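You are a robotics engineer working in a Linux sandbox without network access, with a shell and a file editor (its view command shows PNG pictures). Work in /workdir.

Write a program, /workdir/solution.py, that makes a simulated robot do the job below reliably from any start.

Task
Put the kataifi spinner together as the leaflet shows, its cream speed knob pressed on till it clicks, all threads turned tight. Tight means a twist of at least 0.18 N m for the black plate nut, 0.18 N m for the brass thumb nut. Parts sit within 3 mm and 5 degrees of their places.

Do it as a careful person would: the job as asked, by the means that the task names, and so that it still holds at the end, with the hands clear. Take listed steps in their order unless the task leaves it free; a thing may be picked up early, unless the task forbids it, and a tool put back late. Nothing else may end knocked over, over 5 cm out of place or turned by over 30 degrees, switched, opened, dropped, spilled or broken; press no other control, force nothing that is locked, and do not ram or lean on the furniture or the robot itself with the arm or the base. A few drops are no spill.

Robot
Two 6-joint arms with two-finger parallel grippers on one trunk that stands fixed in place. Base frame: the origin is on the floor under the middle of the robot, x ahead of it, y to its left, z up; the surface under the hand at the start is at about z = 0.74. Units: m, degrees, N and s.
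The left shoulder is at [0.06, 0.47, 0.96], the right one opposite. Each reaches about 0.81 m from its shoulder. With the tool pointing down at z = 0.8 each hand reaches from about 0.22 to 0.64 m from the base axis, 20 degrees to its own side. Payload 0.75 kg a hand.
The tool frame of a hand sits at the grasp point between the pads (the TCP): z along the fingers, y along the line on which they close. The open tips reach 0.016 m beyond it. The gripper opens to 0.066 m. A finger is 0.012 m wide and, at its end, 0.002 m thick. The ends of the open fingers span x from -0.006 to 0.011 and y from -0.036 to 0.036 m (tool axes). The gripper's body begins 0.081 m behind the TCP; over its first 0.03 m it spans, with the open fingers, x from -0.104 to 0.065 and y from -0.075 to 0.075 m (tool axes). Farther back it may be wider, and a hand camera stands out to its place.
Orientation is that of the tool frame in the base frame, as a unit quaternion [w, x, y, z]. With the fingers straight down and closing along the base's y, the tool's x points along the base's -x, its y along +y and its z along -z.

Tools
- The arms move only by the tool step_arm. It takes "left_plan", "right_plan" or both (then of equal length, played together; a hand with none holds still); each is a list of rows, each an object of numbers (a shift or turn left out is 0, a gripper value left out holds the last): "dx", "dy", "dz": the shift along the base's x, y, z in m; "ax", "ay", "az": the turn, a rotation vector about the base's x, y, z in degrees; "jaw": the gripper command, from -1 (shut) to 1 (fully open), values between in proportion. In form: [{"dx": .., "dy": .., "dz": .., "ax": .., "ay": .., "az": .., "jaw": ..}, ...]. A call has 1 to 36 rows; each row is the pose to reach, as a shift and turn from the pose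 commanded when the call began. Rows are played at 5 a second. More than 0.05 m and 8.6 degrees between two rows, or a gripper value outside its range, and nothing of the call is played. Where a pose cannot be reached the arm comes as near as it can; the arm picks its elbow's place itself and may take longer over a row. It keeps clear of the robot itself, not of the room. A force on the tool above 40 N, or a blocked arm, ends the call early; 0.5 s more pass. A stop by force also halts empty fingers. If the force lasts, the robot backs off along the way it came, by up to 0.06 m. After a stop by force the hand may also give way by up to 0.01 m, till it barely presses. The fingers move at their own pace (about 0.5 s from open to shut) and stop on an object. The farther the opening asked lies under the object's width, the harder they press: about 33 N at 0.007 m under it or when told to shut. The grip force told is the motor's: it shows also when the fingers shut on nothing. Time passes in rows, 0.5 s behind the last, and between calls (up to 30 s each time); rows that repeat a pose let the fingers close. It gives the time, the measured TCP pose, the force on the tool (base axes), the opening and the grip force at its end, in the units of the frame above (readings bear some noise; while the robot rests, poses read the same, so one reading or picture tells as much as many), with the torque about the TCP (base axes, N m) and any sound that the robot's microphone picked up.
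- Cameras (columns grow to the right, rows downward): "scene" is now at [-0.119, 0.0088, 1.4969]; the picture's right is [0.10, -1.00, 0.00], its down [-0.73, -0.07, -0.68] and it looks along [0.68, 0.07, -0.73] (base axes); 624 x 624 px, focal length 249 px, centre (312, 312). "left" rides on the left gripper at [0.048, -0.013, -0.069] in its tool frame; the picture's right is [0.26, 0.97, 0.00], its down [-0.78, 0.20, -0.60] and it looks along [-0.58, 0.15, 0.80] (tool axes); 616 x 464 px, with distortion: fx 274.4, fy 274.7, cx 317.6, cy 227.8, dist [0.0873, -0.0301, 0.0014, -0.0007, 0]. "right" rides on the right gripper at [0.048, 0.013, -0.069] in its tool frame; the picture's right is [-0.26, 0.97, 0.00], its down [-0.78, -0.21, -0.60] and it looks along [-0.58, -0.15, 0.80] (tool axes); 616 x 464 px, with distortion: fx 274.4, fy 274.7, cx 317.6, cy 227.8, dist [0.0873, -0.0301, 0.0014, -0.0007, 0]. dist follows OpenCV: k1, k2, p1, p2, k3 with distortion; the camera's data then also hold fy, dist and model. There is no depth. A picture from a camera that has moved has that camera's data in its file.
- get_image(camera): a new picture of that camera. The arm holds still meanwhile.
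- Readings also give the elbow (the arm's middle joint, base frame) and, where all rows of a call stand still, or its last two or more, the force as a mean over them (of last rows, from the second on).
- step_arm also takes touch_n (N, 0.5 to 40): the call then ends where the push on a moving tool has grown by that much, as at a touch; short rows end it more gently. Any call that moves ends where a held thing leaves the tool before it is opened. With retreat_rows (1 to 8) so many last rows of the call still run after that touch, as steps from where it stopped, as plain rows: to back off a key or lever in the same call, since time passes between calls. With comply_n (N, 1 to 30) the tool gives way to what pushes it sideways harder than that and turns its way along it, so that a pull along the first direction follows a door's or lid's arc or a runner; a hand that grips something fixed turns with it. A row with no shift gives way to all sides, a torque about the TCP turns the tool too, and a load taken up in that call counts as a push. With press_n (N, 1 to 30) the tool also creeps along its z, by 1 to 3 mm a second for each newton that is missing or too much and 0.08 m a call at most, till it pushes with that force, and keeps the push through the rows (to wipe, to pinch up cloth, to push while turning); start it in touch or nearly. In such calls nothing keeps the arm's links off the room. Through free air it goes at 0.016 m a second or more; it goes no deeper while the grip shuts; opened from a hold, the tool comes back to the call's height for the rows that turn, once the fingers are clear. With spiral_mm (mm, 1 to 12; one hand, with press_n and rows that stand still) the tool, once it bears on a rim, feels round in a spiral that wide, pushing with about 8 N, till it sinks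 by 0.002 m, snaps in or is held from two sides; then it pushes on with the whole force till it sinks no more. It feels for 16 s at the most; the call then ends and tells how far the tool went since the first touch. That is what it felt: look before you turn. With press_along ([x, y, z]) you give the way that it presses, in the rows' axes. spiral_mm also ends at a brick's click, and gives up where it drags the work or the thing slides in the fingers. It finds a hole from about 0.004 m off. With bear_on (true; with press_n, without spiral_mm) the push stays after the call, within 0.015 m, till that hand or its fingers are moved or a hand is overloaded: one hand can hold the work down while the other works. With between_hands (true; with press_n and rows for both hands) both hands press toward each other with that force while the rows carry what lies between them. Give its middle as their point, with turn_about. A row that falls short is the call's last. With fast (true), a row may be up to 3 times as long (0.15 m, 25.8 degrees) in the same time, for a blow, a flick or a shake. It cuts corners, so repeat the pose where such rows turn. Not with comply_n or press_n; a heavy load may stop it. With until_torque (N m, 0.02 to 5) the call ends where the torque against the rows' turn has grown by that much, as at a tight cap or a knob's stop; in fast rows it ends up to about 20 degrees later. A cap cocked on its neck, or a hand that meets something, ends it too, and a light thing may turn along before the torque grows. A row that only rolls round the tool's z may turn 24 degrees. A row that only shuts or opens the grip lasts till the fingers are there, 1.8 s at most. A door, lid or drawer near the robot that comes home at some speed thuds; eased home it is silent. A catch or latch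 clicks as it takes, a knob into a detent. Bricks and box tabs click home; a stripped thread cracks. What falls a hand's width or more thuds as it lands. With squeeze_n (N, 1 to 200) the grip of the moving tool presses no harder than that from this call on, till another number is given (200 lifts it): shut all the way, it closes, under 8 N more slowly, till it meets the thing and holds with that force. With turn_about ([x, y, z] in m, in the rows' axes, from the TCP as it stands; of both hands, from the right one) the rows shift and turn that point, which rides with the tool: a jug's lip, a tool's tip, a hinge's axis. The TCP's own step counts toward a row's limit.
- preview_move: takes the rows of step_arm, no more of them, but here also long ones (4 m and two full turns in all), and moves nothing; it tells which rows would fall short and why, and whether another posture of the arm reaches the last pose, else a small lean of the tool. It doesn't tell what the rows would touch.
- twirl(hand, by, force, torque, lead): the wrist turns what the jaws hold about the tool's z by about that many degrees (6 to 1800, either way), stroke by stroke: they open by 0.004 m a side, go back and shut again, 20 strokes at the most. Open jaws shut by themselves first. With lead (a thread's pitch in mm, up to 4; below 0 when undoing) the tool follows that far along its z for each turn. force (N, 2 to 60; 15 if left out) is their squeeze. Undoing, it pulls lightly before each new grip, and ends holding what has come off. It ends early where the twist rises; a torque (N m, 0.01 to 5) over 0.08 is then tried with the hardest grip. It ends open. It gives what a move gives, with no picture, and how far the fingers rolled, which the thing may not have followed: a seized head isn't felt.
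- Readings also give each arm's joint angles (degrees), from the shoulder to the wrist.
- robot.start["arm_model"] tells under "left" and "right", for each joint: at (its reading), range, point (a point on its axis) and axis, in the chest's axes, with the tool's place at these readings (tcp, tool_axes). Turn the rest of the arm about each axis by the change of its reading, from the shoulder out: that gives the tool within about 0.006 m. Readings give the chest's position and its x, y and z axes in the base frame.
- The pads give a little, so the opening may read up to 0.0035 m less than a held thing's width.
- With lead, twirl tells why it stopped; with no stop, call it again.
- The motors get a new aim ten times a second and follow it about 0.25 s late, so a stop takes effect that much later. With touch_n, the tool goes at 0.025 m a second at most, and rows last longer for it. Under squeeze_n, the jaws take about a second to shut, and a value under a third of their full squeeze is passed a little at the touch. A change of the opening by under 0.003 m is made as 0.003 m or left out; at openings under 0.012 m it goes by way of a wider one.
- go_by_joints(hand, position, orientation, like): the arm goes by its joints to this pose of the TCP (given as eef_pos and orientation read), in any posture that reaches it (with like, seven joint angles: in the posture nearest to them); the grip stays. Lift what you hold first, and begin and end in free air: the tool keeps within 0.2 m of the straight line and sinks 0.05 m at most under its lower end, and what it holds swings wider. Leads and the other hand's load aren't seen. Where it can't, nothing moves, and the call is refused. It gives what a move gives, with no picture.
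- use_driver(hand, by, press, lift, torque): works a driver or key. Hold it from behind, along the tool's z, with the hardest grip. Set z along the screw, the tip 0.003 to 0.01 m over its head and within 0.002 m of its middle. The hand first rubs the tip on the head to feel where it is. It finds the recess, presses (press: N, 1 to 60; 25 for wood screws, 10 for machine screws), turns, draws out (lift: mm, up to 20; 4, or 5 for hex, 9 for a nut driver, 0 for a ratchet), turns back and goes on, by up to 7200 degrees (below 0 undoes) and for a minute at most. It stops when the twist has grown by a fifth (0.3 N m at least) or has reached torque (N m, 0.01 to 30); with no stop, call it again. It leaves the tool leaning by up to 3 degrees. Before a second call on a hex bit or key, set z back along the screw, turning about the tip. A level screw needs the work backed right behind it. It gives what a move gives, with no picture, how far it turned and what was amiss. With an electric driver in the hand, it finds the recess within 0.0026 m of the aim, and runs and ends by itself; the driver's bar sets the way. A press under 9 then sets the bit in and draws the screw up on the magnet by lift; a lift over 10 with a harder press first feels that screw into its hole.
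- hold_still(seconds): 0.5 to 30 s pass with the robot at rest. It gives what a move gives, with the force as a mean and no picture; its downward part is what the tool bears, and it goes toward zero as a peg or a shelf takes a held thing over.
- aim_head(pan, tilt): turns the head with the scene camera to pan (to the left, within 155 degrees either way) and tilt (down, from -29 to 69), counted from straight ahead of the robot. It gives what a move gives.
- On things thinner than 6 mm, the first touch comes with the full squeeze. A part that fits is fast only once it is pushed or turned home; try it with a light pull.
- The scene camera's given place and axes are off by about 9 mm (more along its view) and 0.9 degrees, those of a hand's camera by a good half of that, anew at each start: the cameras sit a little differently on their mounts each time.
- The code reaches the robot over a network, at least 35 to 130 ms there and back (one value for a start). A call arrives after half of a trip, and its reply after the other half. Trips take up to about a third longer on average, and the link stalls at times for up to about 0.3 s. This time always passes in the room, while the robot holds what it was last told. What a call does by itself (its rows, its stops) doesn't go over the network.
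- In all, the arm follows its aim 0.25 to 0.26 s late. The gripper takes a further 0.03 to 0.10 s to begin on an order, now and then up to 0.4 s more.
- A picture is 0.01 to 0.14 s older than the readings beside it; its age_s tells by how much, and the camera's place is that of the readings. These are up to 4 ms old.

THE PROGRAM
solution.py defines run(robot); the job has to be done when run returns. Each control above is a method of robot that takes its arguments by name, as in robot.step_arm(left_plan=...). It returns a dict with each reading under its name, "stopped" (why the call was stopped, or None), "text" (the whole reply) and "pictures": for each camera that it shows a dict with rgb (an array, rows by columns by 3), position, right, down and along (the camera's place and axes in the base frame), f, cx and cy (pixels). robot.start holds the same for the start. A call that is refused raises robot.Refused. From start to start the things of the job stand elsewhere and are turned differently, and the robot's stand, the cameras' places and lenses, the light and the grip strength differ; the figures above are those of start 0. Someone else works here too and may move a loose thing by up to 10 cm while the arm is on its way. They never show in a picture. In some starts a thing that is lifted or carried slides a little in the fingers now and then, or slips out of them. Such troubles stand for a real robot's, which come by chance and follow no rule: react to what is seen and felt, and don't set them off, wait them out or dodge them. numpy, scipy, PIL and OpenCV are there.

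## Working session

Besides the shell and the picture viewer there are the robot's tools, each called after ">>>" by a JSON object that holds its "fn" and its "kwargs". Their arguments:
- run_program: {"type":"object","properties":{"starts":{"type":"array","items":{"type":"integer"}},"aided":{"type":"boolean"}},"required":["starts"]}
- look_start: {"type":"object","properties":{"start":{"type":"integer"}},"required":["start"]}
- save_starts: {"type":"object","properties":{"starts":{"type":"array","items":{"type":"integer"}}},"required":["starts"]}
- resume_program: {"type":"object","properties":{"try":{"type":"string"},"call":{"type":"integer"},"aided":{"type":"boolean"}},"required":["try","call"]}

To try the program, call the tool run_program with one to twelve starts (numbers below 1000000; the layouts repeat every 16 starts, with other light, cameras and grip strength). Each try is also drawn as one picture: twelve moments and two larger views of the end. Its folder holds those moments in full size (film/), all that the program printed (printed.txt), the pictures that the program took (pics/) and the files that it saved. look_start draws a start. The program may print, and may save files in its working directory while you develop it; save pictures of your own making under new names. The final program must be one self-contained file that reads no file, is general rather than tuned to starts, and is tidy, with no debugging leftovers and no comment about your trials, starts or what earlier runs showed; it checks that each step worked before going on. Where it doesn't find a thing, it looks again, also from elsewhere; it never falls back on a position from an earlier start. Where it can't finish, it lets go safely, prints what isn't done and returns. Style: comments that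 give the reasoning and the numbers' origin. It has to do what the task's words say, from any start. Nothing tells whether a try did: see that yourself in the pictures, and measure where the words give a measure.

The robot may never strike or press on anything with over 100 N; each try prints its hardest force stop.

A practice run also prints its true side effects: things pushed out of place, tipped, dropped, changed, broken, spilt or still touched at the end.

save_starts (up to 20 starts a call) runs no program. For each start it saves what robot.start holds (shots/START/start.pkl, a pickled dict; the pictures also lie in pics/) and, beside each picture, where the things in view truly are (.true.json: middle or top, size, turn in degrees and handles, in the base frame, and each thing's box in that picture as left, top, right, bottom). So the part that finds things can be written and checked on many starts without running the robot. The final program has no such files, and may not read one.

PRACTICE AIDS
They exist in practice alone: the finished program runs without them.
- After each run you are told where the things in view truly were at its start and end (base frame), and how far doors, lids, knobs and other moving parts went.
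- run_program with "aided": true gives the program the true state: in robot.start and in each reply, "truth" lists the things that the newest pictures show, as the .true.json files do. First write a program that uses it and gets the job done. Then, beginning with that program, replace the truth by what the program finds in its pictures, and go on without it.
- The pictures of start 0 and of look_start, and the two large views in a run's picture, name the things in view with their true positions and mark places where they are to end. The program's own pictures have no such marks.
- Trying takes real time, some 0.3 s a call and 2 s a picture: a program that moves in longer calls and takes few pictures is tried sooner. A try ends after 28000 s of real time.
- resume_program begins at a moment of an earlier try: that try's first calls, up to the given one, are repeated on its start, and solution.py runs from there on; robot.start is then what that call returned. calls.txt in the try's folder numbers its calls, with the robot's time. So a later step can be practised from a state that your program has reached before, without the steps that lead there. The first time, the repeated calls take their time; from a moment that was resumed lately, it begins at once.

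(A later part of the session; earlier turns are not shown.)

>>> {"fn": "run_program", "kwargs": {"starts": [144,145,146,147,148,149,150,151,152,153,154,155], "aided": false}}

```text
start 144: the program ran to its end; ended at 2225 s after 1260 calls; force stops 0; side effects: none; picture: runs/037_start144/film.png
truly, at the start (base frame, m): spinner base middle [0.529, 0.078, 0.815], turned -91.0 degrees; black drive hub middle [0.455, 0.285, 0.747], turned -165.0 degrees; copper hot plate middle [0.605, 0.478, 0.751], turned -58.0 degrees; spacer sleeve middle [0.371, 0.412, 0.771], turned 9.0 degrees; spacer sleeve middle [0.315, 0.268, 0.771], turned -144.0 degrees; brass nozzle middle [0.378, 0.272, 0.745], turned -7.0 degrees; brass nozzle middle [0.292, 0.445, 0.746], turned -168.0 degrees; brass nozzle middle [0.38, 0.174, 0.746], turned -171.0 degrees; brass nozzle middle [0.403, 0.348, 0.746], turned -87.0 degrees; brass nozzle middle [0.381, 0.112, 0.746], turned 23.0 degrees; brass nozzle middle [0.287, 0.08, 0.746], turned -125.0 degrees; nozzle bar middle [0.476, -0.137, 0.745], turned -4.0 degrees; white batter hopper middle [0.496, -0.22, 0.768], turned 2.0 degrees; hopper lid middle [0.49, -0.295, 0.754], turned 0.0 degrees; black plate nut middle [0.388, 0.524, 0.749], turned -156.0 degrees; brass thumb nut middle [0.412, -0.373, 0.752], turned -113.0 degrees
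truly, at the end (base frame, m): spinner base middle [0.528, 0.079, 0.815], turned -92.0 degrees; copper hot plate middle [0.528, 0.078, 0.815], turned -92.0 degrees; spacer sleeve middle [0.532, 0.218, 0.821], turned 49.0 degrees; spacer sleeve middle [0.523, -0.061, 0.821], turned -56.0 degrees; nozzle bar middle [0.528, 0.079, 0.857], turned 88.0 degrees; white batter hopper middle [0.528, 0.079, 0.89], turned 88.0 degrees; hopper lid middle [0.529, 0.08, 0.926], turned 88.0 degrees; black plate nut middle [0.528, 0.079, 0.835], turned -138.0 degrees; brass thumb nut middle [0.523, -0.061, 0.888], turned -11.0 degrees; brass thumb nut middle [0.532, 0.219, 0.888], turned -147.0 degrees; cream speed knob middle [0.452, -0.044, 0.802], turned 10.0 degrees; baklava middle [0.432, -0.53, 0.759], turned -86.0 degrees; oblong sweet dish middle [0.47, -0.53, 0.745], turned -90.0 degrees; honey cookie middle [0.508, -0.53, 0.759], turned -93.0 degrees
Done: the spinner is put together.

start 145: the program ran to its end; ended at 2107 s after 1285 calls; force stops 0; side effects: none; picture: runs/037_start145/film.png
truly, at the start (base frame, m): spinner base middle [0.511, 0.096, 0.815], turned -88.0 degrees; black drive hub middle [0.469, 0.396, 0.747], turned 49.0 degrees; copper hot plate middle [0.652, 0.469, 0.751], turned -19.0 degrees; spacer sleeve middle [0.461, 0.568, 0.771], turned 96.0 degrees; spacer sleeve middle [0.396, 0.383, 0.771], turned 42.0 degrees; brass nozzle middle [0.353, 0.224, 0.745], turned 75.0 degrees; brass nozzle middle [0.318, 0.364, 0.746], turned 18.0 degrees; brass nozzle middle [0.285, -0.06, 0.746], turned 70.0 degrees; brass nozzle middle [0.378, -0.016, 0.746], turned -38.0 degrees; brass nozzle middle [0.38, 0.302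, 0.745], turned -39.0 degrees; brass nozzle middle [0.305, 0.286, 0.746], turned 67.0 degrees; nozzle bar middle [0.444, -0.134, 0.745], turned -2.0 degrees; white batter hopper middle [0.576, -0.213, 0.768], turned -1.0 degrees; hopper lid middle [0.539, -0.348, 0.754], turned -175.0 degrees; black plate nut middle [0.337, 0.434, 0.749], turned 152.0 degrees; brass thumb nut middle [0.337, -0.204, 0.752], turned -68.0 degrees
truly, at the end (base frame, m): spinner base middle [0.51, 0.095, 0.815], turned -88.0 degrees; copper hot plate middle [0.51, 0.094, 0.815], turned -91.0 degrees; spacer sleeve middle [0.507, 0.235, 0.821], turned 76.0 degrees; spacer sleeve middle [0.515, -0.046, 0.821], turned -67.0 degrees; nozzle bar middle [0.511, 0.095, 0.857], turned 92.0 degrees; white batter hopper middle [0.51, 0.096, 0.89], turned 92.0 degrees; hopper lid middle [0.511, 0.096, 0.926], turned -88.0 degrees; brass thumb nut middle [0.506, 0.235, 0.888], turned -136.0 degrees; brass thumb nut middle [0.515, -0.045, 0.888], turned 66.0 degrees; cream speed knob middle [0.442, -0.032, 0.802], turned -31.0 degrees; baklava middle [0.432, -0.53, 0.759], turned -86.0 degrees; oblong sweet dish middle [0.47, -0.53, 0.745], turned -90.0 degrees; honey cookie middle [0.508, -0.53, 0.759], turned -93.0 degrees
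Done: the spinner is put together.

start 146: the program ran to its end; ended at 2179 s after 1262 calls; force stops 0; side effects: none; picture: runs/037_start146/film.png
truly, at the start (base frame, m): spinner base middle [0.505, 0.1, 0.815], turned -90.0 degrees; black drive hub middle [0.349, 0.382, 0.747], turned 36.0 degrees; copper hot plate middle [0.576, 0.459, 0.751], turned -83.0 degrees; spacer sleeve middle [0.359, 0.543, 0.771], turned 164.0 degrees; spacer sleeve middle [0.394, 0.457, 0.771], turned -107.0 degrees; brass nozzle middle [0.363, 0.293, 0.745], turned 146.0 degrees; brass nozzle middle [0.437, 0.31, 0.746], turned -106.0 degrees; brass nozzle middle [0.318, -0.225, 0.746], turned 127.0 degrees; brass nozzle middle [0.324, -0.04, 0.746], turned 127.0 degrees; brass nozzle middle [0.293, 0.166, 0.745], turned 1.0 degrees; brass nozzle middle [0.275, 0.05, 0.745], turned -98.0 degrees; nozzle bar middle [0.49, -0.121, 0.745], turned 2.0 degrees; white batter hopper middle [0.54, -0.204, 0.768], turned 0.0 degrees; hopper lid middle [0.522, -0.289, 0.754], turned -4.0 degrees; black plate nut middle [0.378, 0.604, 0.749], turned -128.0 degrees; brass thumb nut middle [0.329, -0.399, 0.752], turned 102.0 degrees
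truly, at the end (base frame, m): spinner base middle [0.506, 0.1, 0.815], turned -90.0 degrees; copper hot plate middle [0.506, 0.099, 0.815], turned -90.0 degrees; spacer sleeve middle [0.507, -0.041, 0.821], turned 153.0 degrees; spacer sleeve middle [0.506, 0.239, 0.821], turned 104.0 degrees; nozzle bar middle [0.506, 0.099, 0.857], turned 90.0 degrees; white batter hopper middle [0.506, 0.1, 0.89], turned 90.0 degrees; hopper lid middle [0.506, 0.101, 0.926], turned 90.0 degrees; black plate nut middle [0.506, 0.1, 0.835], turned -111.0 degrees; brass thumb nut middle [0.505, 0.24, 0.888], turned 59.0 degrees; brass thumb nut middle [0.506, -0.04, 0.888], turned 171.0 degrees; cream speed knob middle [0.434, -0.026, 0.802], turned -113.0 degrees; baklava middle [0.432, -0.53, 0.759], turned -86.0 degrees; oblong sweet dish middle [0.47, -0.53, 0.745], turned -90.0 degrees; honey cookie middle [0.508, -0.53, 0.759], turned -93.0 degrees
Done: the spinner is put together.

start 147: the program ran to its end; ended at 2126 s after 1260 calls; force stops 0; side effects: none; picture: runs/037_start147/film.png
truly, at the start (base frame, m): spinner base middle [0.527, -0.105, 0.815], turned -87.0 degrees; black drive hub middle [0.323, 0.102, 0.747], turned -71.0 degrees; copper hot plate middle [0.531, 0.204, 0.751], turned -86.0 degrees; spacer sleeve middle [0.345, 0.333, 0.771], turned 178.0 degrees; spacer sleeve middle [0.304, 0.355, 0.771], turned -99.0 degrees; brass nozzle middle [0.351, 0.239, 0.745], turned -3.0 degrees; brass nozzle middle [0.3, -0.04, 0.746], turned 6.0 degrees; brass nozzle middle [0.301, 0.044, 0.746], turned 126.0 degrees; brass nozzle middle [0.286, -0.141, 0.745], turned -95.0 degrees; brass nozzle middle [0.298, -0.331,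 0.745], turned -71.0 degrees; brass nozzle middle [0.311, -0.244, 0.746], turned -73.0 degrees; nozzle bar middle [0.495, -0.325, 0.745], turned 0.0 degrees; white batter hopper middle [0.613, -0.391, 0.768], turned 1.0 degrees; hopper lid middle [0.631, -0.563, 0.754], turned -37.0 degrees; black plate nut middle [0.299, 0.174, 0.749], turned 100.0 degrees; brass thumb nut middle [0.349, -0.61, 0.752], turned -86.0 degrees
truly, at the end (base frame, m): spinner base middle [0.527, -0.106, 0.815], turned -87.0 degrees; copper hot plate middle [0.526, -0.106, 0.815], turned 179.0 degrees; spacer sleeve middle [0.534, -0.245, 0.821], turned 27.0 degrees; spacer sleeve middle [0.52, 0.034, 0.821], turned -47.0 degrees; brass nozzle middle [0.524, -0.018, 0.852], turned 87.0 degrees; nozzle bar middle [0.527, -0.105, 0.857], turned 93.0 degrees; white batter hopper middle [0.527, -0.105, 0.89], turned 93.0 degrees; hopper lid middle [0.526, -0.104, 0.926], turned 93.0 degrees; black plate nut middle [0.527, -0.106, 0.835], turned 5.0 degrees; brass thumb nut middle [0.533, -0.245, 0.888], turned 134.0 degrees; brass thumb nut middle [0.52, 0.034, 0.888], turned -50.0 degrees; cream speed knob middle [0.461, -0.234, 0.802], turned 113.0 degrees; baklava middle [0.432, -0.73, 0.759], turned -86.0 degrees; baked kataifi shrimp middle [0.478, 0.708, 0.758], turned -94.0 degrees; oblong sweet dish middle [0.47, -0.73, 0.745], turned -90.0 degrees; honey cookie middle [0.508, -0.73, 0.759], turned -93.0 degrees
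Trying again: the plate nut did not come between the fingers.
Done: the spinner is put together.

start 148: the program ran to its end; ended at 2134 s after 1214 calls; force stops 0; side effects: none; picture: runs/037_start148/film.png
truly, at the start (base frame, m): spinner base middle [0.524, 0.031, 0.815], turned -96.0 degrees; black drive hub middle [0.306, 0.181, 0.747], turned 140.0 degrees; copper hot plate middle [0.569, 0.379, 0.751], turned -71.0 degrees; spacer sleeve middle [0.366, 0.197, 0.771], turned 53.0 degrees; spacer sleeve middle [0.323, 0.497, 0.771], turned -111.0 degrees; brass nozzle middle [0.379, 0.063, 0.745], turned -155.0 degrees; brass nozzle middle [0.281, 0.021, 0.745], turned 141.0 degrees; brass nozzle middle [0.289, -0.282, 0.746], turned -98.0 degrees; brass nozzle middle [0.286, -0.079, 0.746], turned -108.0 degrees; brass nozzle middle [0.32, 0.265, 0.746], turned -48.0 degrees; brass nozzle middle [0.377, -0.103, 0.746], turned 6.0 degrees; nozzle bar middle [0.495, -0.225, 0.745], turned 0.0 degrees; white batter hopper middle [0.563, -0.318, 0.768], turned -1.0 degrees; hopper lid middle [0.478, -0.42, 0.754], turned 13.0 degrees; black plate nut middle [0.397, 0.39, 0.749], turned -123.0 degrees; brass thumb nut middle [0.34, -0.383, 0.752], turned 89.0 degrees
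truly, at the end (base frame, m): spinner base middle [0.522, 0.032, 0.815], turned -97.0 degrees; copper hot plate middle [0.523, 0.031, 0.815], turned 174.0 degrees; spacer sleeve middle [0.506, -0.107, 0.821], turned 92.0 degrees; spacer sleeve middle [0.54, 0.171, 0.821], turned -66.0 degrees; nozzle bar middle [0.522, 0.032, 0.857], turned 83.0 degrees; white batter hopper middle [0.523, 0.033, 0.89], turned 83.0 degrees; hopper lid middle [0.523, 0.032, 0.926], turned 83.0 degrees; brass thumb nut middle [0.505, -0.107, 0.888], turned -172.0 degrees; brass thumb nut middle [0.539, 0.171, 0.888], turned -48.0 degrees; cream speed knob middle [0.436, -0.084, 0.802], turned -44.0 degrees; baklava middle [0.432, -0.63, 0.759], turned -86.0 degrees; oblong sweet dish middle [0.47, -0.63, 0.745], turned -90.0 degrees; honey cookie middle [0.508, -0.63, 0.759], turned -93.0 degrees; baked kataifi shrimp middle [0.478, 0.808, 0.758], turned -94.0 degrees
Done: the spinner is put together.

start 149: the program ran to its end; ended at 2490 s after 1419 calls; force stops 0; side effects: none; picture: runs/037_start149/film.png
truly, at the start (base frame, m): spinner base middle [0.48, -0.021, 0.815], turned 86.0 degrees; black drive hub middle [0.296, 0.182, 0.747], turned -111.0 degrees; copper hot plate middle [0.553, 0.318, 0.751], turned 56.0 degrees; spacer sleeve middle [0.304, 0.363, 0.771], turned -85.0 degrees; spacer sleeve middle [0.374, 0.309, 0.771], turned -141.0 degrees; brass nozzle middle [0.335, -0.126, 0.745], turned -165.0 degrees; brass nozzle middle [0.318, -0.175, 0.746], turned 86.0 degrees; brass nozzle middle [0.259, 0.113, 0.746], turned 131.0 degrees; brass nozzle middle [0.364, -0.009, 0.745], turned 175.0 degrees; brass nozzle middle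 [0.334, 0.025, 0.745], turned 133.0 degrees; brass nozzle middle [0.249, -0.002, 0.746], turned 176.0 degrees; nozzle bar middle [0.445, -0.275, 0.745], turned 0.0 degrees; white batter hopper middle [0.464, -0.34, 0.768], turned 2.0 degrees; hopper lid middle [0.48, -0.479, 0.754], turned 171.0 degrees; black plate nut middle [0.262, 0.293, 0.749], turned -60.0 degrees; brass thumb nut middle [0.315, -0.437, 0.752], turned -124.0 degrees
truly, at the end (base frame, m): spinner base middle [0.479, -0.021, 0.815], turned 86.0 degrees; copper hot plate middle [0.48, -0.021, 0.815], turned -2.0 degrees; spacer sleeve middle [0.489, 0.119, 0.821], turned 13.0 degrees; spacer sleeve middle [0.471, -0.16, 0.821], turned -88.0 degrees; nozzle bar middle [0.48, -0.021, 0.857], turned 86.0 degrees; white batter hopper middle [0.479, -0.021, 0.89], turned 86.0 degrees; hopper lid middle [0.48, -0.021, 0.926], turned 86.0 degrees; black plate nut middle [0.479, -0.021, 0.835], turned 101.0 degrees; brass thumb nut middle [0.471, -0.16, 0.888], turned -102.0 degrees; brass thumb nut middle [0.488, 0.119, 0.888], turned 35.0 degrees; cream speed knob middle [0.559, 0.099, 0.802], turned -39.0 degrees; baklava middle [0.382, -0.68, 0.759], turned -86.0 degrees; oblong sweet dish middle [0.42, -0.68, 0.745], turned -90.0 degrees; honey cookie middle [0.458, -0.68, 0.759], turned -93.0 degrees; baked kataifi shrimp middle [0.428, 0.758, 0.758], turned -94.0 degrees; baked kataifi shrimp middle [0.484, 0.758, 0.758], turned -87.0 degrees
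Trying again: stopped in row 6 (left hand): the held thing left the tool; the commanded pose is now the measured one.
Trying again: the nozzle first had to be pushed to where there is room.
Done: the spinner is put together.

start 150: the program ran to its end; ended at 2328 s after 1360 calls; force stops 0; side effects: none; picture: runs/037_start150/film.png
truly, at the start (base frame, m): spinner base middle [0.52, -0.14, 0.815], turned -94.0 degrees; black drive hub middle [0.568, 0.075, 0.747], turned 114.0 degrees; copper hot plate middle [0.602, 0.24, 0.751], turned -91.0 degrees; spacer sleeve middle [0.451, 0.219, 0.771], turned 132.0 degrees; spacer sleeve middle [0.452, 0.083, 0.771], turned -32.0 degrees; brass nozzle middle [0.389, 0.175, 0.745], turned -159.0 degrees; brass nozzle middle [0.447, 0.151, 0.746], turned -26.0 degrees; brass nozzle middle [0.282, -0.092, 0.746], turned 50.0 degrees; brass nozzle middle [0.37, -0.212, 0.745], turned 171.0 degrees; brass nozzle middle [0.306, -0.311, 0.745], turned -163.0 degrees; brass nozzle middle [0.329, 0.026, 0.746], turned -99.0 degrees; nozzle bar middle [0.495, -0.375, 0.745], turned 0.0 degrees; white batter hopper middle [0.506, -0.454, 0.768], turned -2.0 degrees; hopper lid middle [0.556, -0.603, 0.754], turned -44.0 degrees; black plate nut middle [0.388, 0.272, 0.749], turned -33.0 degrees; brass thumb nut middle [0.352, -0.579, 0.752], turned 9.0 degrees
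truly, at the end (base frame, m): spinner base middle [0.52, -0.14, 0.815], turned -94.0 degrees; copper hot plate middle [0.521, -0.141, 0.815], turned -1.0 degrees; spacer sleeve middle [0.531, 0.0, 0.821], turned -159.0 degrees; spacer sleeve middle [0.51, -0.279, 0.821], turned 5.0 degrees; brass nozzle middle [0.527, -0.054, 0.852], turned 51.0 degrees; nozzle bar middle [0.521, -0.14, 0.857], turned 86.0 degrees; white batter hopper middle [0.52, -0.141, 0.89], turned 86.0 degrees; hopper lid middle [0.52, -0.142, 0.926], turned 86.0 degrees; black plate nut middle [0.52, -0.14, 0.835], turned 124.0 degrees; brass thumb nut middle [0.51, -0.28, 0.888], turned -151.0 degrees; brass thumb nut middle [0.531, -0.001, 0.888], turned -82.0 degrees; cream speed knob middle [0.439, -0.26, 0.802], turned 158.0 degrees; baked kataifi shrimp middle [0.478, 0.658, 0.758], turned -94.0 degrees; baked kataifi shrimp middle [0.534, 0.658, 0.758], turned -87.0 degrees; baked kataifi shrimp middle [0.476, 0.754, 0.758], turned -85.0 degrees; baklava middle [0.432, -0.78, 0.759], turned -86.0 degrees
Done: the spinner is put together.

start 151: the program ran to its end; ended at 2412 s after 1347 calls; force stops 0; side effects: none; picture: runs/037_start151/film.png
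truly, at the start (base frame, m): spinner base middle [0.51, -0.124, 0.815], turned -90.0 degrees; black drive hub middle [0.372, 0.126, 0.747], turned -56.0 degrees; copper hot plate middle [0.566, 0.262, 0.751], turned -70.0 degrees; spacer sleeve middle [0.374, 0.312, 0.771], turned -118.0 degrees; spacer sleeve middle [0.378, 0.402, 0.771], turned -127.0 degrees; brass nozzle middle [0.393, 0.045, 0.746], turned 129.0 degrees; brass nozzle middle [0.295, 0.155, 0.746], turned 83.0 degrees; brass nozzle middle [0.293, 0.084, 0.746], turned -123.0 degrees; brass nozzle middle [0.374, -0.187, 0.746], turned 174.0 degrees; brass nozzle middle [0.284, -0.021, 0.745], turned 104.0 degrees; brass nozzle middle [0.32, -0.403, 0.746], turned 116.0 degrees; nozzle bar middle [0.495, -0.325, 0.745], turned 0.0 degrees; white batter hopper middle [0.519, -0.392, 0.768], turned 1.0 degrees; hopper lid middle [0.564, -0.551, 0.754], turned 83.0 degrees; black plate nut middle [0.337, 0.217, 0.749], turned -100.0 degrees; brass thumb nut middle [0.479, -0.478, 0.752], turned -36.0 degrees
truly, at the end (base frame, m): spinner base middle [0.51, -0.124, 0.815], turned -90.0 degrees; copper hot plate middle [0.509, -0.123, 0.815], turned 4.0 degrees; spacer sleeve middle [0.51, -0.263, 0.821], turned 66.0 degrees; spacer sleeve middle [0.509, 0.016, 0.821], turned -74.0 degrees; nozzle bar middle [0.51, -0.125, 0.857], turned 90.0 degrees; white batter hopper middle [0.509, -0.125, 0.89], turned 90.0 degrees; hopper lid middle [0.51, -0.124, 0.926], turned -90.0 degrees; black plate nut middle [0.51, -0.124, 0.835], turned 127.0 degrees; brass thumb nut middle [0.51, 0.016, 0.888], turned -138.0 degrees; brass thumb nut middle [0.51, -0.264, 0.888], turned -110.0 degrees; cream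 speed knob middle [0.438, -0.249, 0.802], turned -36.0 degrees; baklava middle [0.432, -0.73, 0.759], turned -86.0 degrees; baked kataifi shrimp middle [0.478, 0.708, 0.758], turned -94.0 degrees; oblong sweet dish middle [0.47, -0.73, 0.745], turned -90.0 degrees; honey cookie middle [0.508, -0.73, 0.759], turned -93.0 degrees; baked kataifi shrimp middle [0.534, 0.708, 0.758], turned -87.0 degrees
Trying again: the bar first had to be pushed to where there is room.
Done: the spinner is put together.

start 152: the program ran to its end; ended at 2544 s after 1524 calls; force stops 2, the hardest at 40 N; side effects: none; picture: runs/037_start152/film.png
truly, at the start (base frame, m): spinner base middle [0.507, 0.074, 0.815], turned -89.0 degrees; black drive hub middle [0.435, 0.38, 0.747], turned -68.0 degrees; copper hot plate middle [0.637, 0.469, 0.751], turned -168.0 degrees; spacer sleeve middle [0.437, 0.516, 0.771], turned 5.0 degrees; spacer sleeve middle [0.348, 0.501, 0.771], turned 66.0 degrees; brass nozzle middle [0.285, 0.464, 0.746], turned 78.0 degrees; brass nozzle middle [0.352, 0.212, 0.746], turned 56.0 degrees; brass nozzle middle [0.454, 0.278, 0.746], turned -74.0 degrees; brass nozzle middle [0.644, 0.275, 0.745], turned 91.0 degrees; brass nozzle middle [0.294, 0.281, 0.745], turned 115.0 degrees; brass nozzle middle [0.298, 0.131, 0.768], turned -175.0 degrees; nozzle bar middle [0.495, -0.125, 0.745], turned 0.0 degrees; white batter hopper middle [0.515, -0.207, 0.768], turned -5.0 degrees; hopper lid middle [0.523, -0.296, 0.754], turned -1.0 degrees; black plate nut middle [0.303, 0.345, 0.749], turned 109.0 degrees; brass thumb nut middle [0.301, -0.162, 0.752], turned 150.0 degrees
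truly, at the end (base frame, m): spinner base middle [0.507, 0.073, 0.815], turned -89.0 degrees; copper hot plate middle [0.508, 0.074, 0.815], turned -179.0 degrees; spacer sleeve middle [0.511, -0.067, 0.821], turned -110.0 degrees; spacer sleeve middle [0.504, 0.213, 0.821], turned 65.0 degrees; nozzle bar middle [0.507, 0.073, 0.857], turned 91.0 degrees; white batter hopper middle [0.507, 0.074, 0.89], turned 92.0 degrees; hopper lid middle [0.506, 0.073, 0.926], turned 91.0 degrees; brass thumb nut middle [0.51, -0.067, 0.888], turned 98.0 degrees; brass thumb nut middle [0.504, 0.213, 0.888], turned -81.0 degrees; cream speed knob middle [0.438, -0.054, 0.802], turned 139.0 degrees; baklava middle [0.432, -0.53, 0.759], turned -86.0 degrees; oblong sweet dish middle [0.47, -0.53, 0.745], turned -90.0 degrees; honey cookie middle [0.508, -0.53, 0.759], turned -93.0 degrees
Trying again: the plate is not where it was.
Trying again: stopped in row 5 (right hand): the force on the tool passed its limit at 40 N (the readings are from after the stop); the commanded pose is now the measured one.
Trying again: stopped in row 5 (right hand): the force on the tool passed its limit at 40 N (the readings are from after the stop); the commanded pose is now the measured one.
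Trying again: the bar first had to be pushed to where there is room.
Done: the spinner is put together.

start 153: the program ran to its end; ended at 2309 s after 1338 calls; force stops 0; side effects: none; picture: runs/037_start153/film.png
truly, at the start (base frame, m): spinner base middle [0.529, 0.081, 0.815], turned -88.0 degrees; black drive hub middle [0.611, 0.306, 0.747], turned -32.0 degrees; copper hot plate middle [0.546, 0.478, 0.751], turned 84.0 degrees; spacer sleeve middle [0.34, 0.471, 0.771], turned -111.0 degrees; spacer sleeve middle [0.528, 0.276, 0.771], turned -23.0 degrees; brass nozzle middle [0.345, 0.539, 0.745], turned 86.0 degrees; brass nozzle middle [0.292, 0.308, 0.746], turned -163.0 degrees; brass nozzle middle [0.355, 0.279, 0.746], turned 45.0 degrees; brass nozzle middle [0.378, 0.081, 0.745], turned -163.0 degrees; brass nozzle middle [0.27, 0.168, 0.745], turned -66.0 degrees; brass nozzle middle [0.441, 0.328, 0.746], turned -52.0 degrees; nozzle bar middle [0.473, -0.132, 0.745], turned -2.0 degrees; white batter hopper middle [0.51, -0.201, 0.768], turned 1.0 degrees; hopper lid middle [0.391, -0.36, 0.754], turned 138.0 degrees; black plate nut middle [0.385, 0.411, 0.749], turned -117.0 degrees; brass thumb nut middle [0.314, -0.22, 0.752], turned -173.0 degrees
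truly, at the end (base frame, m): spinner base middle [0.529, 0.081, 0.815], turned -88.0 degrees; copper hot plate middle [0.529, 0.08, 0.815], turned 92.0 degrees; spacer sleeve middle [0.534, -0.059, 0.821], turned -69.0 degrees; spacer sleeve middle [0.524, 0.221, 0.821], turned -76.0 degrees; nozzle bar middle [0.529, 0.081, 0.857], turned -88.0 degrees; white batter hopper middle [0.529, 0.081, 0.89], turned 92.0 degrees; hopper lid middle [0.529, 0.082, 0.926], turned 93.0 degrees; black plate nut middle [0.529, 0.081, 0.835], turned 105.0 degrees; brass thumb nut middle [0.534, -0.059, 0.888], turned -91.0 degrees; brass thumb nut middle [0.523, 0.221, 0.888], turned -80.0 degrees; cream speed knob middle [0.461, -0.047, 0.802], turned -81.0 degrees; baklava middle [0.432, -0.53, 0.759], turned -86.0 degrees; oblong sweet dish middle [0.47, -0.53, 0.745], turned -90.0 degrees; honey cookie middle [0.508, -0.53, 0.759], turned -93.0 degrees
Trying again: the plate is not where it was.
Done: the spinner is put together.

start 154: the program ran to its end; ended at 2139 s after 1272 calls; force stops 0; side effects: none; picture: runs/037_start154/film.png
truly, at the start (base frame, m): spinner base middle [0.517, 0.005, 0.815], turned -88.0 degrees; black drive hub middle [0.329, 0.188, 0.747], turned -94.0 degrees; copper hot plate middle [0.571, 0.349, 0.751], turned -173.0 degrees; spacer sleeve middle [0.317, 0.433, 0.771], turned -178.0 degrees; spacer sleeve middle [0.38, 0.251, 0.771], turned -109.0 degrees; brass nozzle middle [0.383, 0.192, 0.746], turned 180.0 degrees; brass nozzle middle [0.364, 0.379, 0.746], turned -21.0 degrees; brass nozzle middle [0.339, -0.16, 0.746], turned 52.0 degrees; brass nozzle middle [0.292, 0.123, 0.745], turned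 121.0 degrees; brass nozzle middle [0.373, -0.022, 0.745], turned -14.0 degrees; brass nozzle middle [0.288, -0.084, 0.746], turned -171.0 degrees; nozzle bar middle [0.495, -0.225, 0.745], turned 0.0 degrees; white batter hopper middle [0.594, -0.303, 0.768], turned 2.0 degrees; hopper lid middle [0.526, -0.45, 0.754], turned -50.0 degrees; black plate nut middle [0.327, 0.282, 0.749], turned -71.0 degrees; brass thumb nut middle [0.386, -0.323, 0.752], turned -55.0 degrees
truly, at the end (base frame, m): spinner base middle [0.517, 0.005, 0.815], turned -88.0 degrees; copper hot plate middle [0.517, 0.004, 0.815], turned 92.0 degrees; spacer sleeve middle [0.521, -0.135, 0.821], turned -108.0 degrees; spacer sleeve middle [0.512, 0.145, 0.821], turned 14.0 degrees; brass nozzle middle [0.515, 0.09, 0.852], turned 16.0 degrees; nozzle bar middle [0.517, 0.004, 0.857], turned 92.0 degrees; white batter hopper middle [0.517, 0.004, 0.89], turned 92.0 degrees; hopper lid middle [0.517, 0.005, 0.926], turned -88.0 degrees; black plate nut middle [0.517, 0.005, 0.835], turned -36.0 degrees; brass thumb nut middle [0.512, 0.145, 0.888], turned 66.0 degrees; brass thumb nut middle [0.521, -0.135, 0.888], turned 40.0 degrees; cream speed knob middle [0.449, -0.122, 0.802], turned 29.0 degrees; baklava middle [0.432, -0.63, 0.759], turned -86.0 degrees; oblong sweet dish middle [0.47, -0.63, 0.745], turned -90.0 degrees; honey cookie middle [0.508, -0.63, 0.759], turned -93.0 degrees; baked kataifi shrimp middle [0.478, 0.808, 0.758], turned -94.0 degrees
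Done: the spinner is put together.

start 155: the program ran to its end; ended at 2215 s after 1277 calls; force stops 0; side effects: none; picture: runs/037_start155/film.png
truly, at the start (base frame, m): spinner base middle [0.528, -0.111, 0.815], turned -92.0 degrees; black drive hub middle [0.337, 0.098, 0.747], turned -133.0 degrees; copper hot plate middle [0.588, 0.275, 0.751], turned -131.0 degrees; spacer sleeve middle [0.3, 0.375, 0.771], turned 117.0 degrees; spacer sleeve middle [0.351, 0.202, 0.771], turned -161.0 degrees; brass nozzle middle [0.374, -0.09, 0.746], turned 176.0 degrees; brass nozzle middle [0.282, -0.307, 0.746], turned -34.0 degrees; brass nozzle middle [0.289, -0.169, 0.746], turned 162.0 degrees; brass nozzle middle [0.342, 0.04, 0.745], turned -87.0 degrees; brass nozzle middle [0.379, -0.142, 0.746], turned -4.0 degrees; brass nozzle middle [0.293, -0.359, 0.746], turned 78.0 degrees; nozzle bar middle [0.495, -0.325, 0.745], turned 0.0 degrees; white batter hopper middle [0.51, -0.42, 0.768], turned -1.0 degrees; hopper lid middle [0.489, -0.495, 0.754], turned -2.0 degrees; black plate nut middle [0.395, 0.255, 0.749], turned 88.0 degrees; brass thumb nut middle [0.518, -0.563, 0.752], turned 143.0 degrees
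truly, at the end (base frame, m): spinner base middle [0.528, -0.111, 0.815], turned -92.0 degrees; copper hot plate middle [0.529, -0.111, 0.815], turned 178.0 degrees; spacer sleeve middle [0.524, -0.25, 0.821], turned -67.0 degrees; spacer sleeve middle [0.533, 0.029, 0.821], turned -62.0 degrees; brass nozzle middle [0.531, -0.024, 0.852], turned 88.0 degrees; nozzle bar middle [0.529, -0.11, 0.857], turned 88.0 degrees; white batter hopper middle [0.528, -0.11, 0.89], turned 88.0 degrees; hopper lid middle [0.528, -0.111, 0.926], turned -92.0 degrees; black plate nut middle [0.528, -0.111, 0.835], turned 140.0 degrees; brass thumb nut middle [0.524, -0.251, 0.888], turned -40.0 degrees; brass thumb nut middle [0.532, 0.029, 0.888], turned -132.0 degrees; cream speed knob middle [0.452, -0.234, 0.802], turned 144.0 degrees; baklava middle [0.432, -0.73, 0.759], turned -86.0 degrees; baked kataifi shrimp middle [0.478, 0.708, 0.758], turned -94.0 degrees; oblong sweet dish middle [0.47, -0.73, 0.745], turned -90.0 degrees; honey cookie middle [0.508, -0.73, 0.759], turned -93.0 degrees
Done: the spinner is put together.
```

```bash
cd /workdir; ls runs/037_start152 runs/037_start152/film; cat runs/037_start149/printed.txt
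```

```text
runs/037_start152:
calls.txt
film
film.png
pics
printed.txt
solution.py

runs/037_start152/film:
00_0s.png
01_57s.png
02_104s.png
03_244s.png
04_386s.png
05_611s.png
06_846s.png
07_1040s.png
08_1279s.png
09_1746s.png
10_2152s.png
11_2544s.png
Trying again: stopped in row 6 (left hand): the held thing left the tool; the commanded pose is now the measured one.
Trying again: the nozzle first had to be pushed to where there is room.
Done: the spinner is put together.
```

View /workdir/runs/037_start152/film.png

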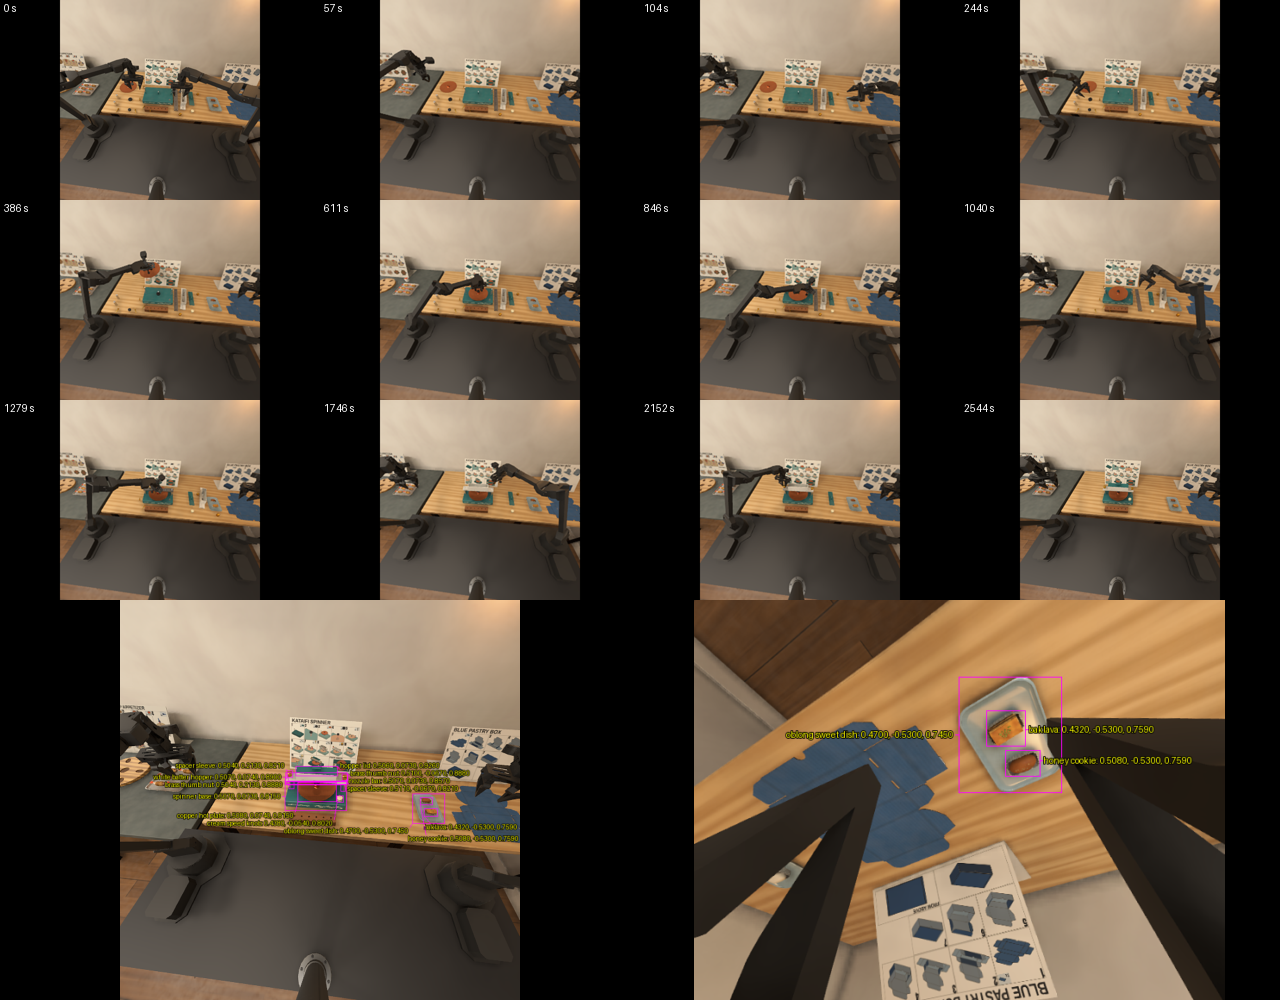

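```bash
cd /workdir; grep -n -i "passed its limit\|force" runs/037_start152/calls.txt | head; head -c 1200 runs/037_start152/calls.txt; echo; cat dev/cs.py | head -40; cat dev/rp.py | head -40
```

```text
1 1.4 s step_arm
2 1.4 s get_image
3 2.7 s step_arm
4 3.6 s step_arm
5 3.7 s get_image
6 4.8 s step_arm
7 5.6 s go_by_joints
8 9.3 s step_arm
9 10.1 s go_by_joints
10 10.9 s go_by_joints
11 13.1 s step_arm
12 13.9 s go_by_joints
13 13.9 s get_image
14 19.8 s step_arm
15 21.8 s step_arm
16 22.5 s go_by_joints
17 22.6 s get_image
18 28.0 s step_arm
19 29.8 s step_arm
20 30.6 s go_by_joints
21 30.6 s get_image
22 35.3 s step_arm
23 36.1 s go_by_joints
24 36.2 s get_image
25 41.0 s step_arm
26 45.5 s step_arm
27 46.9 s step_arm
28 47.7 s go_by_joints
29 47.7 s get_image
30 51.0 s step_arm
31 51.8 s go_by_joints
32 51.8 s get_image
33 56.7 s step_arm
34 59.1 s step_arm
35 59.9 s go_by_joints
36 63.5 s step_arm
37 64.3 s go_by_joints
38 64.3 s get_image
39 69.8 s step_arm
40 75.3 s step_arm
41 76.0 s go_by_joints
42 76.1 s get_image
43 80.3 s step_arm
44 81.1 s go_by_joints
45 81.2 s get_image
46 86.1 s step_arm
47 88.2 s step_arm
48 89.0 s go_by_joints
49 89.1 s get_image
50 92.7 s step_arm
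51 93.5 s go_by_joints
52 93.5 s get_image
53 97.2 s step_arm
54 98.0 s go_by_joints
55 98.0 s get_image
56 99.0 s step_arm
57 99.1 s get_image
58 103.8 s step_arm
59 104.6 s go_by_joints
60 104.7 s 
"""cs.py RUN scale cols n1 n2 ...: contact sheet of the program's pictures"""
import sys,glob
from sheet import *
run,scale,cols=sys.argv[1],float(sys.argv[2]),int(sys.argv[3])
fs=[glob.glob(f'/workdir/runs/{run}/pics/{int(n):03d}_*.png')[0] for n in sys.argv[4:]]
sheet([Image.open(f).convert('RGB') for f in fs],cols=cols,scale=scale,labels=[f.split('/')[-1][:-4] for f in fs])
"""offline replay of a final-build run from its pics: job,view = replay_pics(run)"""
import S as _S
from S import *
from PIL import Image
G=vars(_S); G['truth']=lambda p:''
def dbg(*a,**k):
    if a and not _S.QUIET: print(*a)
G['dbg']=dbg
def pic(run,n):
    f=glob.glob(f'/workdir/runs/{run}/pics/{int(n):03d}_*.png'); f=[x for x in f if 'scene' not in x][0]
    return f.split('_')[-1][:-4],dict(json.load(open(f[:-4]+'.json')),rgb=np.array(Image.open(f).convert('RGB')))
def numbers(run): return sorted({int(f.split('/')[-1].split('_')[0]) for f in glob.glob(f'/workdir/runs/{run}/pics/*.png')})
def mk(job,h,p,opening=.066,n=0):
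    e=[x for x in job.hands if x.name==h][0].eye; v=View(p); v.eye,v.opening,v.hand,v.index=e,opening,h,n
    v.read=inverse(h,v.camera@inv(drawn_mount(h))); e.locate(v); v.block([(N,x+MM) for N,x in placed(finger_solids(opening),inv(e.mount))]); return v
def replay_pics(run,last=45):
    d=f'/workdir/runs/{run}/pics/'; P=lambda n:dict(json.load(open(d+n+'.json')),rgb=np.array(Image.open(d+n+'.png').convert('RGB')))
    job=Job.__new__(Job); job.link=None; job.hands=[Hand(None,x) for x in SIDE]; job.rng=np.random.default_rng(0); job.lost=[]; job.rack_home=None; job.surveyed=False
    N=[n for n in numbers(run) if n>0]; scene=View(P('000_scene')); guess=inv(scene.camera)@flat(.5,0,TABLE,-90)
    seen=scene.camera@cover_teal(scene,guess,spread_of([100,50,1],[.1,.1,8]),job.rng); job.base=Part('base',flat(*seen[:2,3],TABLE,yaw_of(seen))); job.parts=[job.base]
    for hand,n in zip(job.hands,N[:2]): assert hand.eye.find_mount([mk(job,hand.name,P('000_'+hand.name)),mk(job,*pic(run,n),.04)])
    job.calibration=Calibration([h.eye for h in job.hands]); job.calibration.add_thing(job.base); views=[]; k=2
    for hand in job.hands:
        found=t=0
        while found<6 and t<10:
            h,p=pic(run,N[k]); assert h==hand.name; k+=1; t+=1; views.append(mk(job,h,p,n=N[k-1])); found+=job.calibration.add_base_view(views[-1],job.rng)
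        hand.eye.wood=wood_in(views[-t:])
    job.calibration.refine(views,(8,4),[BASE_BOX]); job.calibration.refine(views,(3,2))
    job.calibrate=lambda:views
    job.scan=lambda vs,*a:vs.extend(mk(job,*pic(run,n),n=n) for n in N[k:k+12])
    job.survey(); return job
```

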